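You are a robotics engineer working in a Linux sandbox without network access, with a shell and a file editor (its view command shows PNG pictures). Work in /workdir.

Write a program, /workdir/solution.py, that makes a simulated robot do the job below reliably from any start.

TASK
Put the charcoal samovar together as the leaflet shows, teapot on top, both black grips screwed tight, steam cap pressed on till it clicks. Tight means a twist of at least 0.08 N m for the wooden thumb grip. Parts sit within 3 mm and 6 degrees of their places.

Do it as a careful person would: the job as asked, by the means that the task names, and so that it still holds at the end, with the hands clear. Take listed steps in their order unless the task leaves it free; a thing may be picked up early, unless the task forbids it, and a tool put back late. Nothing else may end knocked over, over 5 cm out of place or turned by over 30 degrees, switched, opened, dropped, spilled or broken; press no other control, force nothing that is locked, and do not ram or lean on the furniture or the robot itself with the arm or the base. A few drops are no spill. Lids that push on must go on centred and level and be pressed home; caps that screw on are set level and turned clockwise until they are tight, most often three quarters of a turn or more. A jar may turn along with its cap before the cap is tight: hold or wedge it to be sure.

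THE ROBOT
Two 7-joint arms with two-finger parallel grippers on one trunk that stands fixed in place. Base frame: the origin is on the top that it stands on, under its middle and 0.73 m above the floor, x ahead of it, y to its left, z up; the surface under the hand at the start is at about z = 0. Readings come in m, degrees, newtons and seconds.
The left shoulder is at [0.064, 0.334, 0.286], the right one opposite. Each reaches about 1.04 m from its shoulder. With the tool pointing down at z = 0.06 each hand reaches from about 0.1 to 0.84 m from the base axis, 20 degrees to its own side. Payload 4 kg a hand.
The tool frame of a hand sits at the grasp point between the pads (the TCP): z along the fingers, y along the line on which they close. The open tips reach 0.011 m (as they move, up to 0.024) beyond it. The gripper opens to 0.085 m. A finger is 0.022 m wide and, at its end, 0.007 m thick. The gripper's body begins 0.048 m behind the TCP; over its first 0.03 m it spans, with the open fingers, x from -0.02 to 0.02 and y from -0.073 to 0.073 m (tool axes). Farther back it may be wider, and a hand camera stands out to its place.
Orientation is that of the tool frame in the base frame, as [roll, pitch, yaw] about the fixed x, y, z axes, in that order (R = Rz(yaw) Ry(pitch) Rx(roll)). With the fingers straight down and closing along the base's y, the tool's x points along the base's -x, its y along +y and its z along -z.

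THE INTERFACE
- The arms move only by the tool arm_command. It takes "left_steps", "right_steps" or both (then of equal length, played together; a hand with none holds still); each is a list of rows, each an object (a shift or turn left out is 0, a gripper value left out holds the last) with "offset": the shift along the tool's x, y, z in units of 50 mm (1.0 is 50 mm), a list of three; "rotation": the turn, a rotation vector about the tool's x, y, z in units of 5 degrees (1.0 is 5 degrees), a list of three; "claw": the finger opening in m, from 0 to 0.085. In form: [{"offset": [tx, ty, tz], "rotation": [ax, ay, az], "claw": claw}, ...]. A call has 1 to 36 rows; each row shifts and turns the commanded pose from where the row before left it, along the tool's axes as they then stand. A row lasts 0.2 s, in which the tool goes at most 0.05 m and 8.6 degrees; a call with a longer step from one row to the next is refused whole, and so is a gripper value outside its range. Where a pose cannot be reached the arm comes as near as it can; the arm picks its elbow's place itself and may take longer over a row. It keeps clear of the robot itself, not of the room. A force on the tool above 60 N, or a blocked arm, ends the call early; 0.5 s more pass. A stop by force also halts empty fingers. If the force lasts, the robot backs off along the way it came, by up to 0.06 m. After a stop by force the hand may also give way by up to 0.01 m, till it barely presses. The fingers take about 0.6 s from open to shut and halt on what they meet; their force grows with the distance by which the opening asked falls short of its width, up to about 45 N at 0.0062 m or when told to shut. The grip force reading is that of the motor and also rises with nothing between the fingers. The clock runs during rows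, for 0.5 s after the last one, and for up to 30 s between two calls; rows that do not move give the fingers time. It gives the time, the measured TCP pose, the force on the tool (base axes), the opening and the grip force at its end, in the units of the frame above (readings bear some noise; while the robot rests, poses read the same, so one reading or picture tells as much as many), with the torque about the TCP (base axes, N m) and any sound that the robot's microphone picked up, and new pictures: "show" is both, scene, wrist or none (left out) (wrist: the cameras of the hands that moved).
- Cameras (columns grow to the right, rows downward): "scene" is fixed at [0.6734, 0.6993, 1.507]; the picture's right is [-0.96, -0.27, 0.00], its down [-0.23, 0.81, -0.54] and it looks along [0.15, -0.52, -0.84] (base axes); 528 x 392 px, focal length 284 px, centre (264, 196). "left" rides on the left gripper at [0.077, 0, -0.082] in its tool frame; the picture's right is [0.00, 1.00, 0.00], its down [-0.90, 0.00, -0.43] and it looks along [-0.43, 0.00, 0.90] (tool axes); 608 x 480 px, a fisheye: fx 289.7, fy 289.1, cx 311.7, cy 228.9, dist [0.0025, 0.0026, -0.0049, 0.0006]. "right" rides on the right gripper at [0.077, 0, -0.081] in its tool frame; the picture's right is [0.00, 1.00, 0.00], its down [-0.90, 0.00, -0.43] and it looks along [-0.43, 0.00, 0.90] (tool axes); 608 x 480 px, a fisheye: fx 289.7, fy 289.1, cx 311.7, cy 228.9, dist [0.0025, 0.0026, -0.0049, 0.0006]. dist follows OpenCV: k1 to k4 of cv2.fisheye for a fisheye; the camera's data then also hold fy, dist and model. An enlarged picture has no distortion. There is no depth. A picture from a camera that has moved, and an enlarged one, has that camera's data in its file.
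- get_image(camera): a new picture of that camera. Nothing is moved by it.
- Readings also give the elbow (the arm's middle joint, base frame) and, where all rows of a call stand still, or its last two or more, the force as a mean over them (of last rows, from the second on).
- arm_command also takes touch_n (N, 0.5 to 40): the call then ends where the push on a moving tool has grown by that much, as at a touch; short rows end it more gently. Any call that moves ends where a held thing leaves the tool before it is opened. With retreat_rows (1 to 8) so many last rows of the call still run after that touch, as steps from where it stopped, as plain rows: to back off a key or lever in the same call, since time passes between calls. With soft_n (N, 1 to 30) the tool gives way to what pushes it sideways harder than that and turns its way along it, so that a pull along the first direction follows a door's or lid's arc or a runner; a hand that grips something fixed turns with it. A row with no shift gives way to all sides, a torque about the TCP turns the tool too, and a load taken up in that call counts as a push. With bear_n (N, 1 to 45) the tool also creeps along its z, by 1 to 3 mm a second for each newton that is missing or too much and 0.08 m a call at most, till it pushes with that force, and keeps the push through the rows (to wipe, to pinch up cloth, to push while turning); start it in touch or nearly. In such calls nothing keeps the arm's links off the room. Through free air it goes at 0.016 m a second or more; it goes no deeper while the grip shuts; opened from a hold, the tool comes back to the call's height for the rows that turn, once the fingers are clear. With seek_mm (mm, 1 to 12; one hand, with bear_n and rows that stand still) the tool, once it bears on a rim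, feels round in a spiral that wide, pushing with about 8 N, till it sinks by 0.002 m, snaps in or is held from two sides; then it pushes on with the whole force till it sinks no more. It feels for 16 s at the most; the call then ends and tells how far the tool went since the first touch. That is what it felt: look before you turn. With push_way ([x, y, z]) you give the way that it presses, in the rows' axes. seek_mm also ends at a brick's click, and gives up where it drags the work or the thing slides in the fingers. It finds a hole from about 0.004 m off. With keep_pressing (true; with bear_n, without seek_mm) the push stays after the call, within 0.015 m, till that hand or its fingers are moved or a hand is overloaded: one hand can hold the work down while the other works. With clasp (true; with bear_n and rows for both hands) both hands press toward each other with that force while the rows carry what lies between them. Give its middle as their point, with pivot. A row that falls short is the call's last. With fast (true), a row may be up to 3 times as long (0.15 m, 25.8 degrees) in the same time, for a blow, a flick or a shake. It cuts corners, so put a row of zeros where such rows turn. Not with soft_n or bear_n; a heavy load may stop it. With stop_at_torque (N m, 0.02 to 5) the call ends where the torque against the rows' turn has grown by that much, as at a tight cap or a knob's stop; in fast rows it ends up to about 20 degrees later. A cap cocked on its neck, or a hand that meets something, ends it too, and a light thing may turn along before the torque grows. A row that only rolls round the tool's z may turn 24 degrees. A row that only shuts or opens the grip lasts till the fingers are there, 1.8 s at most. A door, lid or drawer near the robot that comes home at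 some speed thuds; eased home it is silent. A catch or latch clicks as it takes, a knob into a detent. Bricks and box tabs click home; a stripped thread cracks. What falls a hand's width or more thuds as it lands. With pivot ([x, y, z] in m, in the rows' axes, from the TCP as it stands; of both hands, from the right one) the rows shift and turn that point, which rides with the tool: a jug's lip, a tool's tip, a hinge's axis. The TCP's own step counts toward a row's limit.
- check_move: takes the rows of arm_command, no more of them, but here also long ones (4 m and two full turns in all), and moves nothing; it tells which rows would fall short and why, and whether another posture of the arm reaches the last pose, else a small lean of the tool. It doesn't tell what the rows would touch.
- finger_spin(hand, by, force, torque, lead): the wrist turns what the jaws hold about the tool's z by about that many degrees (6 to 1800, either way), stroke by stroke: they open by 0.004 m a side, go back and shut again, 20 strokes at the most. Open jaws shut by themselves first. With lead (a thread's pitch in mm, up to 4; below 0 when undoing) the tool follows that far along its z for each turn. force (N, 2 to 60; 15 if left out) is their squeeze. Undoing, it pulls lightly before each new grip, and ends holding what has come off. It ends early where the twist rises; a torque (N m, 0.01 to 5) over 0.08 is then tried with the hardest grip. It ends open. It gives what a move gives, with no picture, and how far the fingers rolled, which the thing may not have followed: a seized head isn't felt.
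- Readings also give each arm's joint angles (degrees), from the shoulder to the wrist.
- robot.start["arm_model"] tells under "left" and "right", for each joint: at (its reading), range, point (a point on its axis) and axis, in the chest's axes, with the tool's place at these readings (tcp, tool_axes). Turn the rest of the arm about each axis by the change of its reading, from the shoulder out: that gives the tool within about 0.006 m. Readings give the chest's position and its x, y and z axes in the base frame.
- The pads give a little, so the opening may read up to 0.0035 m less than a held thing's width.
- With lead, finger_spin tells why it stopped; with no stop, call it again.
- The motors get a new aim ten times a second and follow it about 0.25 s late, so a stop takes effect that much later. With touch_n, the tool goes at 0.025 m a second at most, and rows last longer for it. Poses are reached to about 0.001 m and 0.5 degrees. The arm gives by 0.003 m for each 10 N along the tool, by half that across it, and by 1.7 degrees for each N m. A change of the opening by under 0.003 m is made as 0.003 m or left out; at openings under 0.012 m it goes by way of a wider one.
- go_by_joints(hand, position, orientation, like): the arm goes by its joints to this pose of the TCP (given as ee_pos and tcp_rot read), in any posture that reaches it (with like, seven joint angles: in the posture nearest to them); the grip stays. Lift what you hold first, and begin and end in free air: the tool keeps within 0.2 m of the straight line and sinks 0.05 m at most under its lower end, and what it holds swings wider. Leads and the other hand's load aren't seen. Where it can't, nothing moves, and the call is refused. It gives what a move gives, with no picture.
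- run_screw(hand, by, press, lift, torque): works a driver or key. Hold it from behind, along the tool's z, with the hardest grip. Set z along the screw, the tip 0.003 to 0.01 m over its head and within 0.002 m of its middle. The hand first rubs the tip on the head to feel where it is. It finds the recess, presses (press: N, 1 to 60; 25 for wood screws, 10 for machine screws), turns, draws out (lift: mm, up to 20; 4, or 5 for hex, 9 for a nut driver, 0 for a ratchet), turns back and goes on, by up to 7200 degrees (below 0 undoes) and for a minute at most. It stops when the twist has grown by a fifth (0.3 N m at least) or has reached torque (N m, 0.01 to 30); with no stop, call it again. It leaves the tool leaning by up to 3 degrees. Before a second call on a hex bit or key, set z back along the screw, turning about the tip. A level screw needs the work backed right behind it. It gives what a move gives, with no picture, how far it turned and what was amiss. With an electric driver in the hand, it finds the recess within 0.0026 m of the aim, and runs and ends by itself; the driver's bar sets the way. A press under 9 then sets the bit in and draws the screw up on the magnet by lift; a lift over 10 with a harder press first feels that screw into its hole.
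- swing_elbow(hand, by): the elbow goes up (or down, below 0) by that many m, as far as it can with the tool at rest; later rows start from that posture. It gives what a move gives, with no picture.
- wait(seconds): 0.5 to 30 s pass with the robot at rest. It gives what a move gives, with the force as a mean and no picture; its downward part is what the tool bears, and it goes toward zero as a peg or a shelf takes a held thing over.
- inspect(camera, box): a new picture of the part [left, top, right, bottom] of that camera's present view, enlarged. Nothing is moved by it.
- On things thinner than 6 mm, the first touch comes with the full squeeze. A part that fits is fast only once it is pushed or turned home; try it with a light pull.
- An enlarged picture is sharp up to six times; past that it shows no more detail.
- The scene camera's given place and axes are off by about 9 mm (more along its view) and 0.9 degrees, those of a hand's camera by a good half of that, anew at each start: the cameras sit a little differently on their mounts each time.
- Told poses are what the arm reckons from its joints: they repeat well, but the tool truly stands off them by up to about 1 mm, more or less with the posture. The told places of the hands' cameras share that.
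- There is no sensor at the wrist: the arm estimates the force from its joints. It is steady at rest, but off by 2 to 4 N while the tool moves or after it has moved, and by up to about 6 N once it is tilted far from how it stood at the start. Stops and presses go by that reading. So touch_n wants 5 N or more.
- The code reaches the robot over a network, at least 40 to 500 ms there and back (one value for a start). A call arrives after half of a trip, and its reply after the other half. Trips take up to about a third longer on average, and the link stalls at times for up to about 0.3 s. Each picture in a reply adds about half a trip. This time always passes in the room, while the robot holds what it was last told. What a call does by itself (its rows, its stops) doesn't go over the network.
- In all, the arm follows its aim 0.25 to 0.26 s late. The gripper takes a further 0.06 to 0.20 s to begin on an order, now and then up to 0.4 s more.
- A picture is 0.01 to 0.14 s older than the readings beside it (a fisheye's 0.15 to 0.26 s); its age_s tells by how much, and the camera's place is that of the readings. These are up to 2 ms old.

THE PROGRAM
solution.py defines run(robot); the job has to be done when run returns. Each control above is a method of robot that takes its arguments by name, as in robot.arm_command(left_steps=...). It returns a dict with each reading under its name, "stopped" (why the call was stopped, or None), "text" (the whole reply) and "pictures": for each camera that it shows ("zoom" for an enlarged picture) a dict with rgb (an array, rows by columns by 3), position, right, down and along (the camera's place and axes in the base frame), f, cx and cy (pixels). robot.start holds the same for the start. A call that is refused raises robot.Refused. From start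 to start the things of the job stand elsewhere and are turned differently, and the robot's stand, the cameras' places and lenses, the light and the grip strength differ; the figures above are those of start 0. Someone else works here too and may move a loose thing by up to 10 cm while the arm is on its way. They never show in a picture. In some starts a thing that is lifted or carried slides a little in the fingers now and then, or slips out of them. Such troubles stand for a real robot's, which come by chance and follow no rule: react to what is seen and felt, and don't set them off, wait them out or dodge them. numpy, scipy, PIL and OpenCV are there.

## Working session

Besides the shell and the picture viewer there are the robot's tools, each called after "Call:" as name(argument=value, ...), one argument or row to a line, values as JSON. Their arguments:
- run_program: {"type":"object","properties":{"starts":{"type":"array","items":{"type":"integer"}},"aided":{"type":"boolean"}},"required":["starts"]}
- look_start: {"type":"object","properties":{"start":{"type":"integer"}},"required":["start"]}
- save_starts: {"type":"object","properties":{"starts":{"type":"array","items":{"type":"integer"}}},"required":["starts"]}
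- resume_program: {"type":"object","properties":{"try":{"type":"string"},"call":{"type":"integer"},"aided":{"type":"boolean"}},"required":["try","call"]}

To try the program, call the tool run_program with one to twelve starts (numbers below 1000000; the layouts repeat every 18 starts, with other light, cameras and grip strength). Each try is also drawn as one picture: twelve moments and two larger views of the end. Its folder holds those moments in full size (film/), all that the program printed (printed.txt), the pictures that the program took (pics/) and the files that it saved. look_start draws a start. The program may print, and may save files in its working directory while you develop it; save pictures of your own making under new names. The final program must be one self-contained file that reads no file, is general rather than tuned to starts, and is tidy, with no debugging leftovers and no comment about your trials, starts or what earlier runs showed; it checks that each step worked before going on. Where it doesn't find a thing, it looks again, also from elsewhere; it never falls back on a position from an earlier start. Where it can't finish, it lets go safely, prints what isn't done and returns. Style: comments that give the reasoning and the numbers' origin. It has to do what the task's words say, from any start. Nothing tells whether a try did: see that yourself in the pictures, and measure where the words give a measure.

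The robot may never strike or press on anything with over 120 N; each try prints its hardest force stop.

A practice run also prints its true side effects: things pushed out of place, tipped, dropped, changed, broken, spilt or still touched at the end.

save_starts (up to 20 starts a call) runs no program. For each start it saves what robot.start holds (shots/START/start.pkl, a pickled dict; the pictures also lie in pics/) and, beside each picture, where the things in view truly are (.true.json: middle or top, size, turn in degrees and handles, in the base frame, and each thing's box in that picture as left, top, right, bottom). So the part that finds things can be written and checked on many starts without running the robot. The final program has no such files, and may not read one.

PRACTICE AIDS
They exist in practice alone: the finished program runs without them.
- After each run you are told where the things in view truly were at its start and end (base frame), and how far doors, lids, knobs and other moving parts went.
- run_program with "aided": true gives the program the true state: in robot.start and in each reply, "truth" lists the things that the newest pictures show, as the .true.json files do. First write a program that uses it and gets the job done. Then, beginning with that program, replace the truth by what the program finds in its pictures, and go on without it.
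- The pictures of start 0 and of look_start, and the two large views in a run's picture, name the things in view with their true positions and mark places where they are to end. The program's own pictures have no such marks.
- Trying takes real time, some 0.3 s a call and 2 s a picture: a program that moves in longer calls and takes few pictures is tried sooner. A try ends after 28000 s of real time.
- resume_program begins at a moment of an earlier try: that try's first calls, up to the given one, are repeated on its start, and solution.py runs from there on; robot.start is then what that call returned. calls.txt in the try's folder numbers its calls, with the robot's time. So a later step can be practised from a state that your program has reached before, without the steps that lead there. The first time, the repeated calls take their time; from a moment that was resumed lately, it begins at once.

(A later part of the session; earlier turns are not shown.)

```bash
cd /workdir; ls runs/044_start115 | grep -v "pkl\|jpg"; ls start0 start0/pics
```

```text
calls.txt
film
film.png
log.txt
pics
printed.txt
solution.py
start0:
pics

start0/pics:
000_left.json
000_left.png
000_right.json
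000_right.png
000_scene.json
000_scene.png
```

View /workdir/start0/pics/000_scene.png

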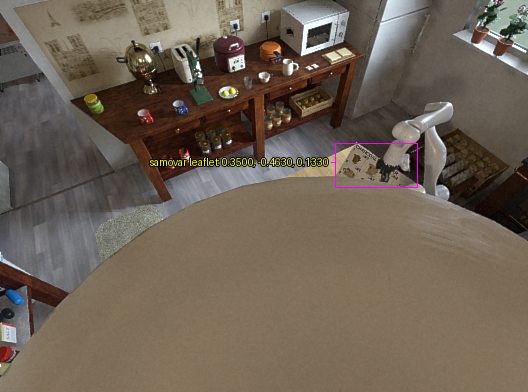

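View /workdir/runs/044_start115/film.png

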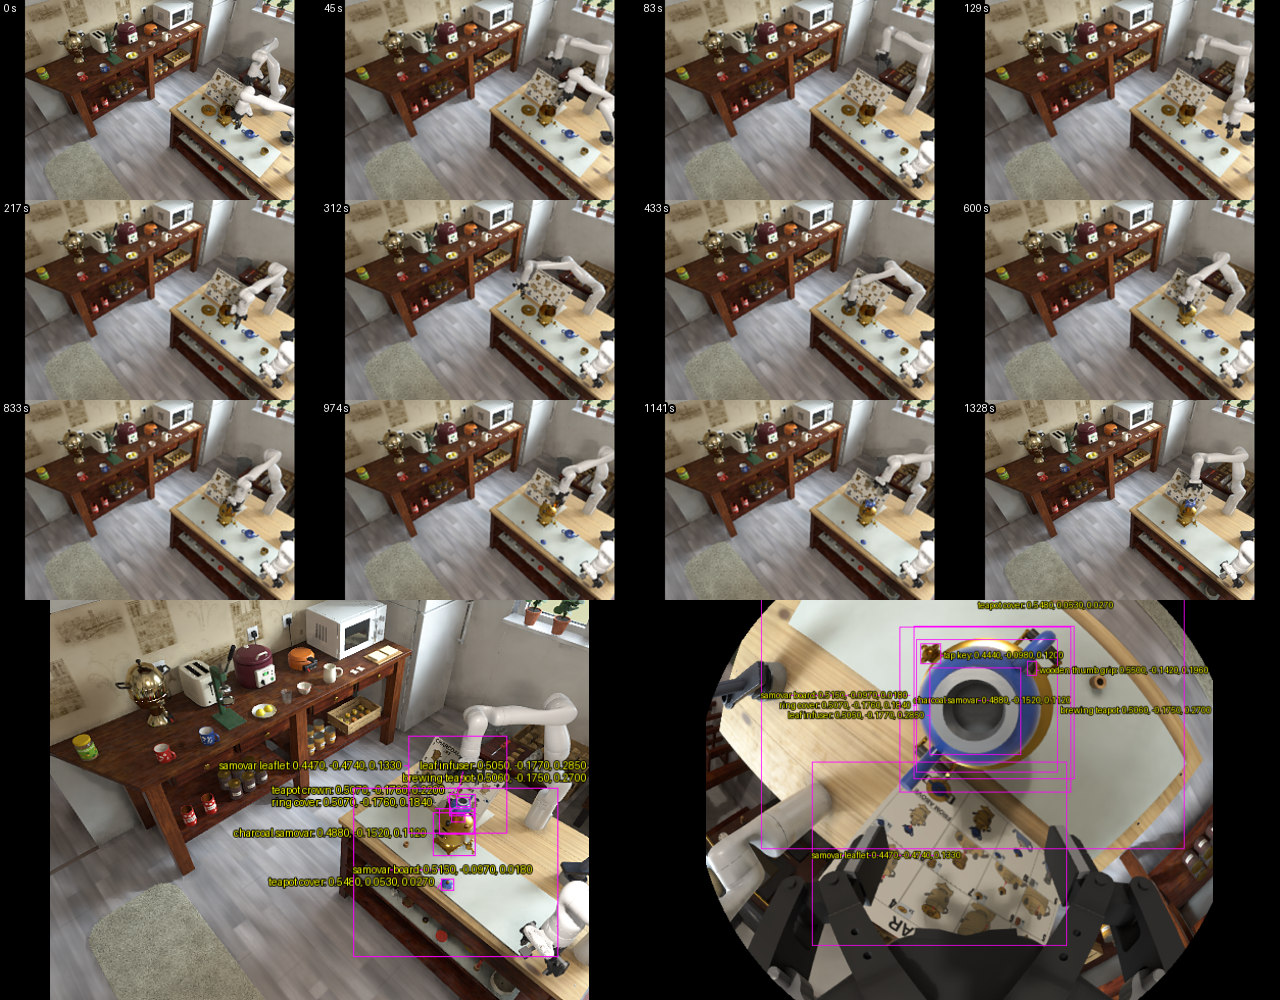

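View /workdir/runs/044_start115/153_leaf_infuser.jpg

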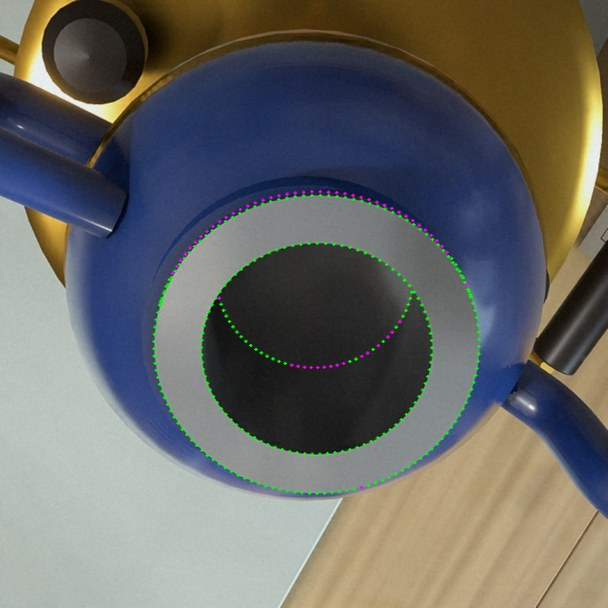

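```bash
cd /workdir; grep -l "left the tool" runs/*/log.txt | while read f; do echo "== $f"; grep -B6 -A7 "STOP.*left the tool" $f | cut -c1-190; done | head -230
```

```text
== runs/023_start2/log.txt
    t 404.1 right STOP the twist at the wrist rose to the torque asked for ['fingers rolled: 2.0'] F [-1.0, -0.1, 1.5] op 0.0348
t410 call 197 ADVANCE right thumb grip
t410 cpu 69 PLAN right thumb grip right cost 1.59 w 23 lean 0 tip [-0. -0. 11.] seat
  058_examine_right_thumb_grip anew 0.72 812 d [-0.2  0.2  0. ] [0. 0. 0.] TRUE [-1. -0. -0.] tilt 0/0
  sink False [ 0.2 -0.2 -0.1] F [-1.2, 1.4, 1.9] op 37.2
  059_held_right_thumb_grip sh 0.59 len 858 d [0.3 0.4 0.4] [0.1 0.2 0. ] TRUE [-0. -0. -1.] tilt 0/0
    t 427.6 right STOP stopped in row 10 (right hand): the held thing left the tool; the commanded pose is now th ['heard: thud'] F [0.3, -0.5, -0.2] op 0.0
right thumb grip: the right arm was stopped (stopped in row 10 (right hand): the held thing left the tool; the commanded pose is now the measured one)
  060_samovar_body sh 0.49 len 1191 d [ 0.8  0.  -0. ] [ 0.   0.  -0.7] TRUE [-0.4 -2.2] -0
t438 call 214 ADVANCE right thumb grip
  t441 062_spot FOUND thumb grip 0.82 347 TRUE [-0. -0. -0.] tilt 0/0
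t441 cpu 74 PLAN right thumb grip right cost 1.66 w 23 lean 10 tip [-0.  1. 12.] seat
  063_examine_right_thumb_grip anew 0.65 671 d [ 0.2 -0.3 -0. ] [0. 0. 0.] TRUE [-0. -0. -0.] tilt 0/0
  sink False [0.2 0.  0.6] F [-2.1, -0.8, -0.1] op 37.5
--
  107_held_steam_cap sh 0.86 len 668 d [ 0.  0. -0.] [-0. -0. -0.] TRUE [-1. -1. -1.] tilt 90/91
  sink False [ 0.1 -0.3 -1.7] F [-2.4, 0.0, 3.9] op 15.6
t933 call 467 ADVANCE steam cap
t933 cpu 103 PLAN steam cap right cost 0.94 w 16 lean 0 tip [ 1. -1.  7.] REST
  108_examine_steam_cap anew 0.79 523 d [-0.8  1.7  0.6] [-0.8 -0.1 -0. ] TRUE [-1. -1.  0.] tilt 90/90
  sink False [0.2 0.2 0.4] F [-0.8, -0.3, 2.1] op 30.0
    t 944.7 right STOP stopped in row 8 (right hand): the held thing left the tool; the commanded pose is now the [] F [-2.0, -0.4, -0.3] op 0.0
steam cap: the right arm was stopped (stopped in row 8 (right hand): the held thing left the tool; the commanded pose is now the measured one)
  109_samovar_body sh 0.52 len 1342 d [-0.8 -0.7 -0.8] [0.  0.  0.5] TRUE [-0.4 -0.9] 0
t955 call 481 ADVANCE steam cap
  t959 111_spot FOUND steam cap 0.67 159 TRUE [-0. -1.  0.] tilt 89/90
t959 cpu 106 PLAN steam cap right cost 1.06 w 16 lean 8 tip [ 2. -1.  7.] REST
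  112_examine_steam_cap anew 0.76 487 d [0.2 0.1 0.2] [ 0.3  0.9 -0. ] TRUE [-0. -1.  0.] tilt 89/90
  sink False [ 0.4 -0.7  0. ] F [-0.6, -0.7, 0.5] op 30.0
== runs/031_start3/log.txt
t1132 call 566 ADVANCE leaf infuser
t1132 call 566 ADVANCE teapot cover
t1132 cpu 159 PLAN teapot cover left cost 1.39 w 14 lean 0 tip [-0. -0. 18.] seat
  167_examine_teapot_cover anew 0.86 1289 d [0.3 0.1 0. ] [-0.  0.  0.] TRUE [ 0.  0. -0.] tilt 0/0
  sink False [ 0.7  0.  -0. ] F [-1.9, 0.0, -0.7] op 28.4
  168_held_teapot_cover sh 0.82 len 1242 d [-0.   0.3 -0.5] [-0.6  0.  -0. ] TRUE [-0.  0. -0.] tilt 0/0
    t 1155.4 left STOP stopped in row 16 (left hand): the held thing left the tool; the commanded pose is now the ['heard: thud'] F [1.6, 2.7, -0.3] op 0.0
teapot cover: the left arm was stopped (stopped in row 16 (left hand): the held thing left the tool; the commanded pose is now the measured one)
  169_samovar_body sh 0.70 len 1665 d [ 0.1 -0.1  0. ] [ 0.  0. -0.] TRUE [-0.7 -1.1] -0
t1166 call 583 ADVANCE teapot cover
  t1169 171_spot FOUND apot cover 0.86 935 TRUE [-0. -0. -0.] tilt 0/0
t1169 cpu 167 PLAN teapot cover left cost 1.58 w 14 lean 0 tip [ 0.  0. 18.] seat
  172_examine_teapot_cover anew 0.95 1494 d [ 0.8 -0.2  0. ] [ 0. -0.  0.] TRUE [ 0. -0. -0.] tilt 0/0
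  sink True [-0.2 -0.9 25.8] F [-1.5, 0.7, 0.9] op 27.5
== runs/031_start8/log.txt
  t208 046_spot FOUND af infuser 0.76 708 TRUE [ 0. -0. -0.] tilt 0/0
t208 call 116 ADVANCE tap key
t208 cpu 63 PLAN tap key right cost 4.41 w 18 lean 18 tip [ 1.  2. 16.] REST
  047_examine_tap_key anew 0.77 1129 d [ 0.1 -0.   0.2] [ 0.   0.1 -0.2] TRUE [-1. -0. -0.] tilt 100/101 dyaw 0
  sink False [ 1.2 -0.2 -0.2] F [-0.3, -0.7, 0.5] op 32.3
  048_held_tap_key sh 0.66 len 793 d [0.1 1.4 0.3] [-0.8  0.   0.8] TRUE [-1. -1. -1.] tilt 100/100 dyaw 0
    t 234.0 right STOP stopped in row 6 (right hand): the held thing left the tool; the commanded pose is now the [] F [1.7, -0.6, 0.5] op 0.0
tap key: the right arm was stopped (stopped in row 6 (right hand): the held thing left the tool; the commanded pose is now the measured one)
  049_samovar_body sh 0.85 len 2542 d [-0.3  0.3 -0. ] [0. 0. 0.] TRUE [-0.6 -1.7] 0
t244 call 135 ADVANCE tap key
  t247 051_spot FOUND tap key 0.76 607 TRUE [-1. -0. -0.] tilt 100/101 dyaw -0
t247 cpu 72 PLAN tap key right cost 4.31 w 18 lean 17 tip [ 1.  2. 16.] REST
  052_examine_tap_key anew 0.77 1136 d [ 0.   0.1 -0.1] [-0.6  0.1 -1.3] TRUE [-1. -0. -0.] tilt 101/101 dyaw 0
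  sink False [ 0.1 -0.1 -0.4] F [2.3, -0.5, 0.7] op 32.8
--
t319 call 171 ADVANCE tap key
t319 cpu 84 PLAN tap key right cost 4.42 w 18 lean 18 tip [ 1.  2. 16.] REST
  060_examine_tap_key anew 0.96 128 d [-0.1  0.  -0.7] [ 0.9 -0.4 -1.2] TRUE [-0. -0. -0.] tilt 99/101 dyaw 1
  sink False [-0.7 -0.6 -0.5] F [0.8, 1.2, 0.7] op 31.9
  061_held_tap_key sh 0.00 len 0 d [ 0. -0.  0.] [-0.  0. -0.] TRUE [-1.  1.  1.] tilt 99/103 dyaw 0
tap key: it is not seen in the fingers
    t 340.1 right STOP stopped in row 4 (right hand): the held thing left the tool; the commanded pose is now the [] F [2.7, -0.3, -0.1] op 0.0
tap key: the right arm was stopped (stopped in row 4 (right hand): the held thing left the tool; the commanded pose is now the measured one)
  062_samovar_body sh 0.83 len 2388 d [ 0.5 -0.4  0. ] [ 0.  0. -0.] TRUE [-0.6 -1.1] 0
t351 call 189 ADVANCE tap key
  t362 064_spot FOUND tap key 0.73 585 TRUE [-1. -1. -0.] tilt 100/101 dyaw 0
t362 cpu 89 PLAN tap key right cost 5.09 w 35 lean 1 tip [ 0.  3. 39.] REST
  065_examine_tap_key anew 0.74 992 d [ 0.2 -0.1  0.4] [0.1 0.  0.8] TRUE [-1. -0. -0.] tilt 100/101 dyaw -0
  sink False [ 0.6  0.9 -0.3] F [-0.1, 0.0, -1.1] op 49.3
== runs/034_start2/log.txt
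  074_examine_steam_cap anew 0.73 369 d [ 0.2 -2.9 -3.2] [-11.5  -7.6   1.2] TRUE [-1. -0.  0.] tilt 91/90
t603 call 292 ADVANCE steam cap
t603 cpu 76 PLAN steam cap right cost 3.71 w 16 lean 41 tip [-1.  1.  4.] REST
  075_examine_steam_cap anew 0.80 663 d [ 0.1 -0.2 -0.6] [-1.5 -1.   0. ] TRUE [-1. -1. -0.] tilt 89/90
  sink False [-0.6 -0.9  0. ] F [-2.1, -0.3, 2.4] op 29.7
  076_held_steam_cap sh 0.83 len 715 d [ 0.7 -0.1 -0.4] [-0.  -0.4 -0.1] TRUE [-1. -0. -0.] tilt 90/90
    t 621.3 right STOP stopped in row 14 (right hand): the held thing left the tool; the commanded pose is now th [] F [0.1, 1.5, 0.5] op 0.0
steam cap: the right arm was stopped (stopped in row 14 (right hand): the held thing left the tool; the commanded pose is now the measured one)
  077_samovar_body sh 0.82 len 1451 d [0.3 0.2 0. ] [ 0.  0. -0.] TRUE [ 0.  -1.7] 0
t632 call 309 ADVANCE steam cap
  t636 079_spot FOUND steam cap 0.62 158 TRUE [-1. -1.  0.] tilt 89/90
t636 cpu 79 PLAN steam cap right cost 4.15 w 16 lean 40 tip [1. 1. 5.] REST
  080_examine_steam_cap anew 0.74 394 d [ 0.  -0.1 -0.8] [ 1.2 -0.6 -0. ] TRUE [-0. -0.  0.] tilt 91/90
  sink False [-0.4  0.4 -0.9] F [0.7, 0.8, 0.9] op 30.3
== runs/040_start1/log.txt
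  t136 033_spot FOUND af infuser 0.82 1181 TRUE [-0.  1. -0.] tilt 26/26
  t160 037_spot FOUND apot crown 0.85 2163 TRUE [1. 1. 0.] tilt 0/0
t160 call 89 ADVANCE tap key
t160 cpu 53 PLAN tap key right cost 2.61 w 4 lean 10 tip [ 1. -0. 51.] seat
  038_examine_tap_key anew 0.64 469 d [-0.6 -0.1 -0. ] [ 0.   0.  -0.1] TRUE [ 1.  1. -0.] tilt 0/0 dyaw 180
  sink False [-0.6  0.5  0.1] F [0.6, 0.8, 1.7] op 18.3
    t 174.9 right STOP stopped in row 5 (right hand): the held thing left the tool; the commanded pose is now the [] F [1.4, 1.0, 0.1] op 0.0
tap key: the right arm was stopped (stopped in row 5 (right hand): the held thing left the tool; the commanded pose is now the measured one)
  039_samovar_body sh 0.84 len 2502 d [-0.1 -0.1  0. ] [0. 0. 0.] TRUE [1.8 1. ] 0
t185 call 103 ADVANCE tap key
  t189 041_spot FOUND tap key 0.66 307 TRUE [ 0.  1. -0.] tilt 0/0 dyaw 180
  MISFIT tap key aside 375.4 up -78.0 ang 25.5 due 375.4
t189 cpu 58 PLAN tap key right cost 2.62 w 4 lean 10 tip [ 1. -0. 51.] seat
  042_examine_tap_key anew 0.64 451 d [-0.4 -0.   0. ] [-0. -0. -0.] TRUE [ 0.  1. -0.] tilt 0/0 dyaw 180
== runs/040_start12/log.txt
  112_tap_key sh 0.55 len 684 d [ 0.4  0.3 -0. ] [0. 0. 0.] TRUE [-0. -0. -0.] tilt 0/0 dyaw -0
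t931 call 417 ADVANCE chimney damper
t931 cpu 117 PLAN chimney damper right cost 2.64 w 14 lean 14 tip [-7. -7. 19.] seat
  114_examine_chimney_damper anew 0.71 969 d [-0.1 -0.2  0.1] [-1.3  1.6  0. ] TRUE [-0. -1. -0.] tilt 42/42
  sink False [-0.  -0.5  0.1] F [2.8, -0.8, 2.3] op 28.3
  115_held_chimney_damper sh 0.81 len 1462 d [0.1 0.8 0.3] [ 0.6  0.2 -0.9] TRUE [-0.  0. -0.] tilt 42/42
    t 954.6 right STOP stopped in row 5 (right hand): the held thing left the tool; the commanded pose is now the [] F [0.7, -1.2, 2.2] op 0.0
chimney damper: the right arm was stopped (stopped in row 5 (right hand): the held thing left the tool; the commanded pose is now the measured one)
  116_samovar_body sh 0.78 len 1399 d [ 0.2  0.1 -0. ] [0. 0. 0.] TRUE [ 0.9 -1.5] -0
t967 call 434 ADVANCE chimney damper
  t972 118_spot FOUND ney damper 0.69 552 TRUE [ 1. -0. -0.] tilt 49/49
  MISFIT chimney damper aside 393.1 up -193.2 ang 48.8 due 393.1
t972 cpu 121 PLAN chimney damper right cost 2.71 w 14 lean 19 tip [-7. -7. 19.] seat
  119_examine_chimney_damper anew 0.74 1049 d [ 0.1  0.1 -0.1] [ 0.  -0.2 -0. ] TRUE [ 1. -0. -0.] tilt 49/49
--
  MISFIT chimney damper aside 0.6 up 0.2 ang 0.2 due 0.6
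t1017 call 462 ADVANCE teapot crown
t1017 cpu 125 PLAN teapot crown right cost 1.05 w 58 lean 0 tip [-0.  0. 34.] seat
  128_examine_teapot_crown anew 0.81 2464 d [-0.7  0.2  0. ] [-0.  0. -0.] TRUE [0. 0. 0.] tilt 0/0
  sink False [-0.1 -0.4 -0.1] F [3.9, 0.8, 1.1] op 72.4
  129_held_teapot_crown sh 0.75 len 2873 d [ 0.1  0.2 -0. ] [0.3 0.1 0. ] TRUE [ 0. -1. -1.] tilt 0/0
    t 1043.2 right STOP stopped in row 4 (right hand): the held thing left the tool; the commanded pose is now the [] F [3.5, 0.3, 0.6] op 0.0
teapot crown: the right arm was stopped (stopped in row 4 (right hand): the held thing left the tool; the commanded pose is now the measured one)
  130_samovar_body sh 0.73 len 1117 d [-0.7 -0.1  0. ] [0.  0.  0.1] TRUE [ 1. -1.] -0
t1055 call 479 ADVANCE teapot crown
  t1060 132_spot FOUND apot crown 0.81 2072 TRUE [-0. -0.  0.] tilt 0/0
  MISFIT teapot crown aside 173.7 up -185.0 ang 0.0 due 173.7
t1060 cpu 133 PLAN teapot crown right cost 1.06 w 58 lean 0 tip [-0. -0. 34.] seat
  133_examine_teapot_crown anew 0.77 2229 d [-0.2 -0.1  0. ] [0. 0. 0.] TRUE [-0. -0.  0.] tilt 0/0
== runs/041_start16/log.txt
  MISFIT ring cover aside 0.6 up -0.0 ang 0.1 due 0.6
t248 call 135 ADVANCE left thumb grip
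t248 cpu 60 PLAN left thumb grip right cost 2.21 w 23 lean 10 tip [-1.  0. 12.] seat
  055_examine_left_thumb_grip anew 0.72 811 d [-0.2 -0.4 -0. ] [ 0. -0.  0.] TRUE [ 0.  0. -0.] tilt 0/0
  sink False [ 0.7  0.3 -0.1] F [0.6, 0.2, 0.7] op 37.2
  056_held_left_thumb_grip sh 0.57 len 793 d [-0.5 -0.6  0.3] [ 1.4  0.1 -0.7] TRUE [ 1.  0. -1.] tilt 1/1
    t 271.9 right STOP stopped in row 8 (right hand): the held thing left the tool; the commanded pose is now the ['heard: thud'] F [0.5, 0.6, 0.9] op 0.0
left thumb grip: the right arm was stopped (stopped in row 8 (right hand): the held thing left the tool; the commanded pose is now the measured one)
  057_samovar_body sh 0.86 len 1499 d [-0.1  0.3  0. ] [ 0.  0. -0.] TRUE [1.8 1.9] -0
t281 call 152 ADVANCE left thumb grip
  t285 059_spot FOUND thumb grip 0.77 285 TRUE [-0.  1. -1.] tilt 92/90
  MISFIT left thumb grip aside 152.8 up -159.2 ang 91.6 due 153.2
left thumb grip: no grasp is within reach
  060_samovar_body sh 0.84 len 1459 d [ 0.1 -0.  -0. ] [ 0.  0. -0.] TRUE [1.9 1.8] -0
== runs/043_start16/log.txt
t952 call 512 ADVANCE brewing teapot
t952 cpu 79 PLAN brewing teapot right cost 1.11 w 10 lean 0 tip [-60.   0.  19.] seat
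  elbow right [ 0.22 -0.22  0.66] -> [ 0.2  -0.2   0.66] lean 0
  elbow right [ 0.22 -0.16  0.63] -> [ 0.2  -0.15  0.64] lean 0
  080_examine_brewing_teapot anew 0.80 1308 d [ 0.3 -0.3 -0. ] [0.  0.  0.1] TRUE [ 0.  1. -0.] tilt 0/0 dyaw -0
  sink False [ 0.2 -0.  -0.4] F [-0.1, 0.3, -0.1] op 23.6
    t 978.3 right STOP stopped in row 7 (right hand): the held thing left the tool; the commanded pose is now the [] F [0.8, 0.8, 0.0] op 0.0
brewing teapot: the right arm was stopped (stopped in row 7 (right hand): the held thing left the tool; the commanded pose is now the measured one)
  081_samovar_body sh 0.83 len 2092 d [-0.1  0.8  0. ] [ 0.  0. -0.] TRUE [1.9 1.1] -0
t989 call 531 ADVANCE brewing teapot
  t993 083_spot FOUND ing teapot 0.75 1003 TRUE [-0.  1. -0.] tilt 0/0 dyaw 0
  MISFIT brewing teapot aside 326.3 up -225.0 ang 0.0 due 326.5
t993 cpu 84 PLAN brewing teapot right cost 0.95 w 10 lean 0 tip [-60.   0.  19.] seat
  084_examine_brewing_teapot anew 0.81 1350 d [ 0.  0. -0.] [ 0. -0. -0.] TRUE [-0.  1. -0.] tilt 0/0 dyaw 0
== runs/044_start115/log.txt
  t308 050_spot none [ 0.82 -0.14  0.02] 
  t334 052_spot FOUND tap key 0.68 402 TRUE [-1.  0. -0.] tilt 0/0 dyaw -180
t334 call 123 ADVANCE tap key
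t334 cpu 132 PLAN tap key right cost 1.76 w 4 lean 0 tip [-0.  0. 51.] seat
  053_examine_tap_key anew 0.73 595 d [-0.4 -0.3  0. ] [ 0.  -0.   0.2] TRUE [-1. -0. -0.] tilt 0/0 dyaw -179
  sink False [ 0.6 -0.   0.2] F [0.4, -0.5, 1.6] op 18.0
    t 355.1 right STOP stopped in row 8 (right hand): the held thing left the tool; the commanded pose is now the [] F [1.0, -0.7, -0.7] op 0.0
tap key: the right arm was stopped (stopped in row 8 (right hand): the held thing left the tool; the commanded pose is now the measured one)
  054_samovar_body sh 0.83 len 2478 d [-0.3 -0.2  0. ] [0.  0.  0.1] TRUE [-0.2 -0.2] 0
t366 call 137 ADVANCE tap key
  t370 056_spot FOUND tap key 0.72 358 TRUE [-1. -0. -0.] tilt 0/0 dyaw 180
  MISFIT tap key aside 228.2 up -78.0 ang 0.0 due 228.2
t370 cpu 137 PLAN tap key right cost 1.77 w 4 lean 0 tip [-0.  0. 51.] seat
  057_examine_tap_key anew 0.70 585 d [-0.2  0.   0. ] [ 0. -0.  0.] TRUE [-1. -0. -0.] tilt 0/0 dyaw 180
```

```bash
cd /workdir; for f in runs/*/log.txt; do n=$(grep -c "PLAN" $f); s=$(grep -c "STOP.*left the tool" $f); if [ $n -gt 0 ]; then echo -n "$(basename $(dirname $f)):$n/$s  "; fi; done; echo; cat dev/hooks.py | head -120; cat dev/build.sh
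```

```text
018_start7:12/0  019_start7:5/0  022_start7:5/0  023_start2:19/2  023_start4:11/0  031_start3:20/1  031_start8:6/2  034_start2:13/1  034_start8:14/0  035_start13:12/0  035_start17:5/0  035_start5:11/0  035_start9:10/0  040_start1:13/1  040_start10:14/0  040_start12:15/2  040_start17:14/0  041_start0:10/0  041_start11:25/0  041_start15:11/0  041_start16:3/1  041_start6:13/0  041_start9:10/0  043_start16:15/1  044_start108:10/0  044_start109:11/0  044_start111:13/0  044_start112:10/0  044_start113:10/0  044_start115:21/1  044_start116:14/0  044_start118:12/0  044_start121:12/0  


# ======== development hooks
import pickle, time, traceback
np.set_printoptions(precision=2, suppress=True, linewidth=200)
_LOG=open('log.txt','w'); _print=print
def print(*a): _print(*a,file=_LOG,flush=True)
_N=[0]; _T0=time.process_time()
def draw(view,shape,pose,im=None,sp=6):
    im=view.rgb.copy() if im is None else im
    p,px,ac,l,o=view.outline(shape,inverse(view.camera)@pose,sp)
    if len(p):
        s,off=view.crossings(px,ac,3); g=(s*np.exp(-.5*off**2)).max(1)
        for q,k in zip(px,g): cv2.circle(im,(int(q[0]*8),int(q[1]*8)),8,(0,255,0) if k>.4 else (255,0,255),-1,cv2.LINE_AA,3)
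    return im
def keep(name,view,shape=None,pose=None,**extra):
    _N[0]+=1; n='%03d_%s'%(_N[0],name.replace(' ','_'))
    im=view.rgb if shape is None else draw(view,shape,pose)
    cv2.imwrite(n+'.jpg',im[...,::-1],[cv2.IMWRITE_JPEG_QUALITY,88])
    pickle.dump(dict(png=cv2.imencode('.png',view.rgb)[1],free=cv2.imencode('.png',view.free)[1],told=view.told,camera=view.camera,f=view.f,centre=view.centre,pose=pose,dist=view.dist,scale=view.scale,**extra),open(n+'.pkl','wb'))
    return n
def delta(a,b,shape=None):
    d=inverse(a)@b
    if shape is not None: m=shift(shape.middle[2]*Z); d=inverse(m)@d@m
    return '%s %s'%(np.round(d[:3,3]*1e3,1),np.round(rotation_vector(d)/DEG,1))
def T_(J): return 't%.0f'%_START[1].last['time']
def tr(J,thing,pose):
    T=_START[1].last.get('truth')
    c=[t for t in T or () if t['name']==thing.name or 'grip' in t['name'] and 'grip' in thing.name or t['name']=='charcoal samovar' and thing.name=='samovar body']
    if not c: return ''
    m=carry(pose,min(thing.members,key=lambda t:t.name!=thing.name).shape.middle); t=min(c,key=lambda t:np.linalg.norm(m-t['centre']))
    if thing.name=='samovar body': return ' TRUE %s %.0f'%(np.round((pose-truth_pose(t,thing))[:2,3]*1e3,1),wrap(heading(pose[:3,0])-t['yaw']*DEG)/DEG)
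    return ' TRUE %s tilt %.0f/%d'%(np.round((m-t['centre'])*1e3),angle_between(pose[:3,2],Z)/DEG,t['tilt'])+('' if thing.round else ' dyaw %.0f'%(wrap(heading(pose[:3,0])-t['yaw']*DEG)/DEG))
def ctx(J): return dict(things=[(t.name,t.pose) for t in (*J.things(),J.board) if t.pose is not None],held=[(a.load.name,a.pose@a.held) for a in J.arms if a.load],truth=_START[1].last.get('truth'))
def wrapm(cls,name):
    old=getattr(cls,name)
    def deco(f):
        setattr(cls,name,lambda *a,**k:f(old,*a,**k))
    return deco
@wrapm(Eyes,'refit')
def _(old,self,thing,views,pose,allowed,reach=0.0,pivot=None):
    m=old(self,thing,views,pose,allowed,reach,pivot)
    ns=[keep(('held_' if pivot is not None else '')+thing.name,v,thing.shape,m.pose,prior=pose,pivot=pivot,allowed=allowed,share=m.share,**ctx(self)) for v in views]
    d=delta(pose,m.pose,thing.shape) if pivot is None else delta(pivot,m.pose@inverse(pose)@pivot)
    print('  %s sh %.2f len %.0f d %s%s'%(ns[0],m.share,m.length,d,tr(self,thing,m.pose)))
    return m
@wrapm(Eyes,'check_load')
def _(old,self,arm):
    h=arm.held; old(self,arm)
    if not alike(h,arm.held,2*MM,3*DEG): print('  LOAD MOVED',delta(h,arm.held),tr(self,arm.load,arm.pose@arm.held))
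@wrapm(Arm,'look')
def _(old,self,point,radius):
    v=old(self,point,radius); _START[2]=v; return v
@wrapm(Arm,'glance')
def _(old,self):
    v=old(self); keep('glance_'+self.side,v); return v
@wrapm(Finder,'recognise')
def _(old,self,thing,view,point):
    m=old(self,thing,view,point); view.__dict__.setdefault('rec',[]).append((m.merit,thing,m)); return m
@wrapm(Finder,'identify')
def _(old,self,arm,point):
    c=ctx(self); r=old(self,arm,point); v=_START[2]; rec=sorted(v.rec,key=lambda r:-r[0]); _,th,m=rec[0]
    n=keep('spot',v,th.shape,m.pose,point=point,**c)
    print('  %s %s %s %s%s'%(T_(self),n,'FOUND' if r else 'none %s'%point,' | '.join('%s %.2f %.0f'%(t.name[-10:],m.share,k) for k,t,m in rec[:2] if k>0),tr(self,th,m.pose) if r else ''))
    return r
@wrapm(Finder,'examine')
def _(old,self,arm,part):
    p=part.pose; c=ctx(self)
    try: old(self,arm,part)
    finally:
        v=_START[2]; m=v.rec[0][2]; n=keep('examine_'+part.name,v,part.shape,p if part.pose is None else part.pose,prior=p,**c)
        print('  %s anew %.2f %.0f'%(n,m.share,m.merit),'GONE' if part.pose is None else 'd '+delta(p,part.pose,part.shape)+tr(self,part,part.pose))
@wrapm(Arm,'note')
def _(old,self,reply):
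    extra=[k+': '+str(v) for k,v in reply.items() if k in('heard','fingers rolled')]
    r=reply['stopped']
    if (r and 'changed by' not in r) or extra: print('    t',reply['time'],self.side,'STOP',(r or '')[:90],extra,'F',reply[self.side+'_ft_force'],'op',reply[self.side+'_opening'])
    return old(self,reply)
@wrapm(Arm,'sink')
def _(old,self,tool,high,low,pace,force):
    r=old(self,tool,high,low,pace,force); print('  sink',r,np.round((self.pose-tool)[:3,3]*1e3,1),'F',self.reply[self.side+'_ft_force'],'op %.1f'%(self.opening*1e3)); return r
@wrapm(Planner,'plan')
def _(old,self,part):
    p=old(self,part)
    if not p: print(T_(self),'NO PLAN',part.name); return p
    T=part.pose@p.grasp
    print('%s cpu %.0f PLAN %s %s cost %.2f w %.0f lean %.0f tip %s %s'%(T_(self),time.process_time()-_T0,part.name,p.arm.side,p.cost,p.width*1e3,lean_of(T)/DEG,np.round(carry(p.grasp,[0,0,tip_reach(p.width)])*1e3),'seat' if p.target.is_seat else 'REST'))
    return p
@wrapm(Planner,'slanted_ways')
def _(old,self,part):
    w=old(self,part); print('  slanted',len(w),[(a.side,round(lean_of(t)/DEG),x) for a,t,x in w[:3]]); return w
@wrapm(Scene,'reach')
def _(old,self,arm,goal,onward=()):
    r=old(self,arm,goal,onward)
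    if not r: print('  NO REACH',arm.side,goal[:3,3],np.round(arm.posture(goal),2))
    return r
@wrapm(Arm,'lift_elbow')
def _(old,self):
    e=np.array(self.reply[self.side+'_elbow']); t=self.reply['time']; old(self)
    if self.reply['time']>t: print('  elbow',self.side,e,'->',np.array(self.reply[self.side+'_elbow']),'lean %.0f'%(lean_of(self.pose)/DEG))
@wrapm(Arm,'unwind')
def _(old,self): print('  unwind',self.side); old(self)
@wrapm(Job,'misfit')
def _(old,self,part,pose):
    r=old(self,part,pose); print('  MISFIT %s aside %.1f up %.1f ang %.1f due %.1f'%(part.name,r[0]*1e3,r[1]*1e3,r[2]/DEG,apart(pose[:3,3],part.due()[:3,3])*1e3)); return r
@wrapm(Job,'advance')
def _(old,self,part):
    save_state(self,part.name); print(T_(self),'call',_CALLS[0],'ADVANCE',part.name); old(self,part)
@wrapm(Job,'get_bearings')
def _(old,self):
    if not restore(self): old(self); save_state(self,'bearings'); print(T_(self),'bearings, fix',[delta(np.eye(4),a.fix) for a in self.arms],[delta(truth_pose(t,None),th.pose) for th in (self.board,self.leaflet) for t in _START[0].get('truth',()) if t['name']=='samovar '+th.name])
def save_state(J,tag):
    st=dict(fix=[a.fix for a in J.arms],things={t.name:{k:getattr(t,k,None) for k in('pose','mounted','fast','doubted','last_seen','strokes')} for t in (J.body,*J.parts,J.board,J.peg,J.leaflet)},calls=_CALLS[0],start={k:v for k,v in _START[0].items() if k!='pictures'},lens={a.side:{**a.lens,'rgb':a.lens['rgb'].shape} for a in J.arms})
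    pickle.dump(st,open('state_%03d_%s.pkl'%(_CALLS[0],tag.replace(' ','_')),'wb'))
_CALLS=[0]; _START=[None]*3
class Counted:
    def __init__(s,robot):
        s.r=robot; s.start=robot.start; s.Refused=robot.Refused
        if 'STATE' in globals():
            s.start={**STATE['start'],**robot.start,'pictures':{k:{**v,'rgb':np.zeros(v['rgb'],np.uint8)} for k,v in STATE['lens'].items()}}; _CALLS[0]=STATE['calls']
#!/bin/sh
# usage: dev/build.sh [extra files appended]
cd /workdir && cat dev/src/*.py "$@" > solution.py && python -c "import ast;ast.parse(open('solution.py').read())" && wc -l solution.py
```

```bash
cd /workdir; for p in "leaf infuser" "teapot cover" "brewing teapot" "teapot crown"; do echo "$p:"; for f in runs/*/log.txt; do grep "MISFIT $p" $f | tail -1 | awk '{printf "%s/%s ", $5, $11}'; done; echo; done; sed -n 120,200p dev/hooks.py; cat dev/lim.py; cat dev/resume.sh
```

```text
leaf infuser:
0.6/ 1.5/2.5 0.1/0.3 0.4/0.4 0.5/2.1 0.6/1.4 0.6/1.9 0.8/0.7 0.9/0.8 0.7/0.7 0.7/1.0 0.5/1.7 1.3/1.0 0.2/0.5 0.6/0.5 0.2/1.0 0.3/0.9 0.6/0.7 0.6/0.9 0.5/0.5 0.3/1.6 0.3/0.6 0.3/0.2 2.0/2.5 0.2/0.7 1.1/0.8 0.8/1.1 
teapot cover:
0.8/ 1.0/2.0 0.5/0.5 1.0/0.6 0.8/1.2 0.7/0.7 0.8/1.2 0.8/0.3 0.4/0.4 0.6/1.0 0.2/0.8 0.7/1.6 1.5/1.0 0.9/0.5 0.5/0.9 0.4/0.7 0.3/0.6 0.3/0.8 0.7/0.6 0.4/0.7 1.4/0.4 0.4/0.8 0.9/0.8 0.8/0.4 0.5/0.4 0.9/0.7 
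brewing teapot:
1.0/ 1.9/2.0 0.5/0.1 0.0/0.6 1.9/2.0 1.5/1.0 1.3/1.4 1.2/0.4 1.1/0.1 0.9/0.8 0.6/0.2 1.5/1.6 1.4/0.3 0.5/0.4 0.8/0.2 0.7/1.0 1.2/1.2 0.4/0.1 0.5/0.6 0.2/0.3 0.9/1.3 1.0/0.4 0.2/0.5 1.3/1.1 0.7/0.8 0.6/0.8 1.4/1.2 
teapot crown:
1.0/ 0.3/0.3 0.6/0.6 0.7/0.7 0.5/0.5 0.7/0.7 0.2/0.2 0.5/0.5 1.3/1.3 0.6/0.6 0.5/0.5 0.5/0.5 0.6/0.6 0.6/0.6 0.4/0.4 1.0/1.0 0.1/0.1 0.5/0.5 0.5/0.5 0.2/0.2 0.3/0.3 0.7/0.7 0.2/0.2 0.7/0.7 0.1/0.1 0.4/0.4 0.8/0.8 
            s.start={**STATE['start'],**robot.start,'pictures':{k:{**v,'rgb':np.zeros(v['rgb'],np.uint8)} for k,v in STATE['lens'].items()}}; _CALLS[0]=STATE['calls']
        _START[0]=s.last=s.start; _START[1]=s
    def __getattr__(s,n):
        f=getattr(s.r,n)
        def g(**k):
            _CALLS[0]+=1; r=f(**k)
            if 'time' in r: s.last=r
            return r
        return g
@wrapm(Scene,'step_back')
def _(old,self):
    if 'STATE' not in globals(): old(self)
@wrapm(Job,'persist')
def _(old,self,name,step):
    names=[p.name for p in self.parts]
    if not('STATE' in globals() and name in names[:-1] and self.parts[names.index(name)+1].mounted): old(self,name,step)
def restore(J):
    if 'STATE' not in globals(): return False
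    for a,f in zip(J.arms,STATE['fix']): a.fix=f; a.note(_START[0])
    for t in (J.body,*J.parts,J.board,J.peg,J.leaflet): t.__dict__.update(STATE['things'][t.name]); t.fast=t.__dict__.pop('done',None) or getattr(t,'fast',False)
    return True
_run=run
def run(robot):
    try: _run(Counted(robot))
    except Exception: print(traceback.format_exc()[-2500:])
    finally: print('END',T_(0),'cpu %.0f'%(time.process_time()-_T0)); _print([l[:150] for l in open('log.txt').read().splitlines()[-2:]])
# ---- watchdog
class Enough(BaseException): pass
LIMITS=dict(time=1700,troubles=6,until=None,advances=99)
_old_print=print
def print(*a):
    _old_print(*a)
    if isinstance(a[0],str) and any(a[0].startswith(p.name+': ') for p in samovar_names):
        LIMITS['troubles']-=1
        if LIMITS['troubles']<0: raise Enough
samovar_names=samovar_set()[1]
@wrapm(Arm,'note')
def _(old,self,reply):
    if reply['time']>LIMITS['time']: raise Enough
    return old(self,reply)
@wrapm(Job,'advance')
def _(old,self,part):
    LIMITS['advances']-=1
    if part.name==LIMITS['until'] or LIMITS['advances']<0: save_state(self,part.name); raise Enough
    old(self,part)
_run2=run
def run(robot):
    try: _run2(robot)
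    except Enough: pass
@wrapm(Finder,'find')
def _(old,self,wanted,around=None):
    if 'STATE' not in globals() or len(wanted)==1: old(self,wanted,around)
LIMITS.update(troubles=12,time=2400)
#!/bin/sh
# usage: dev/resume.sh STATE.pkl extra files
S=$1; shift
python -c "import base64,sys;print('import pickle,base64\nSTATE=pickle.loads(base64.b64decode(%r))'%base64.b64encode(open('$S','rb').read()))" > /tmp/state.py
/workdir/dev/build.sh /tmp/state.py "$@"
```

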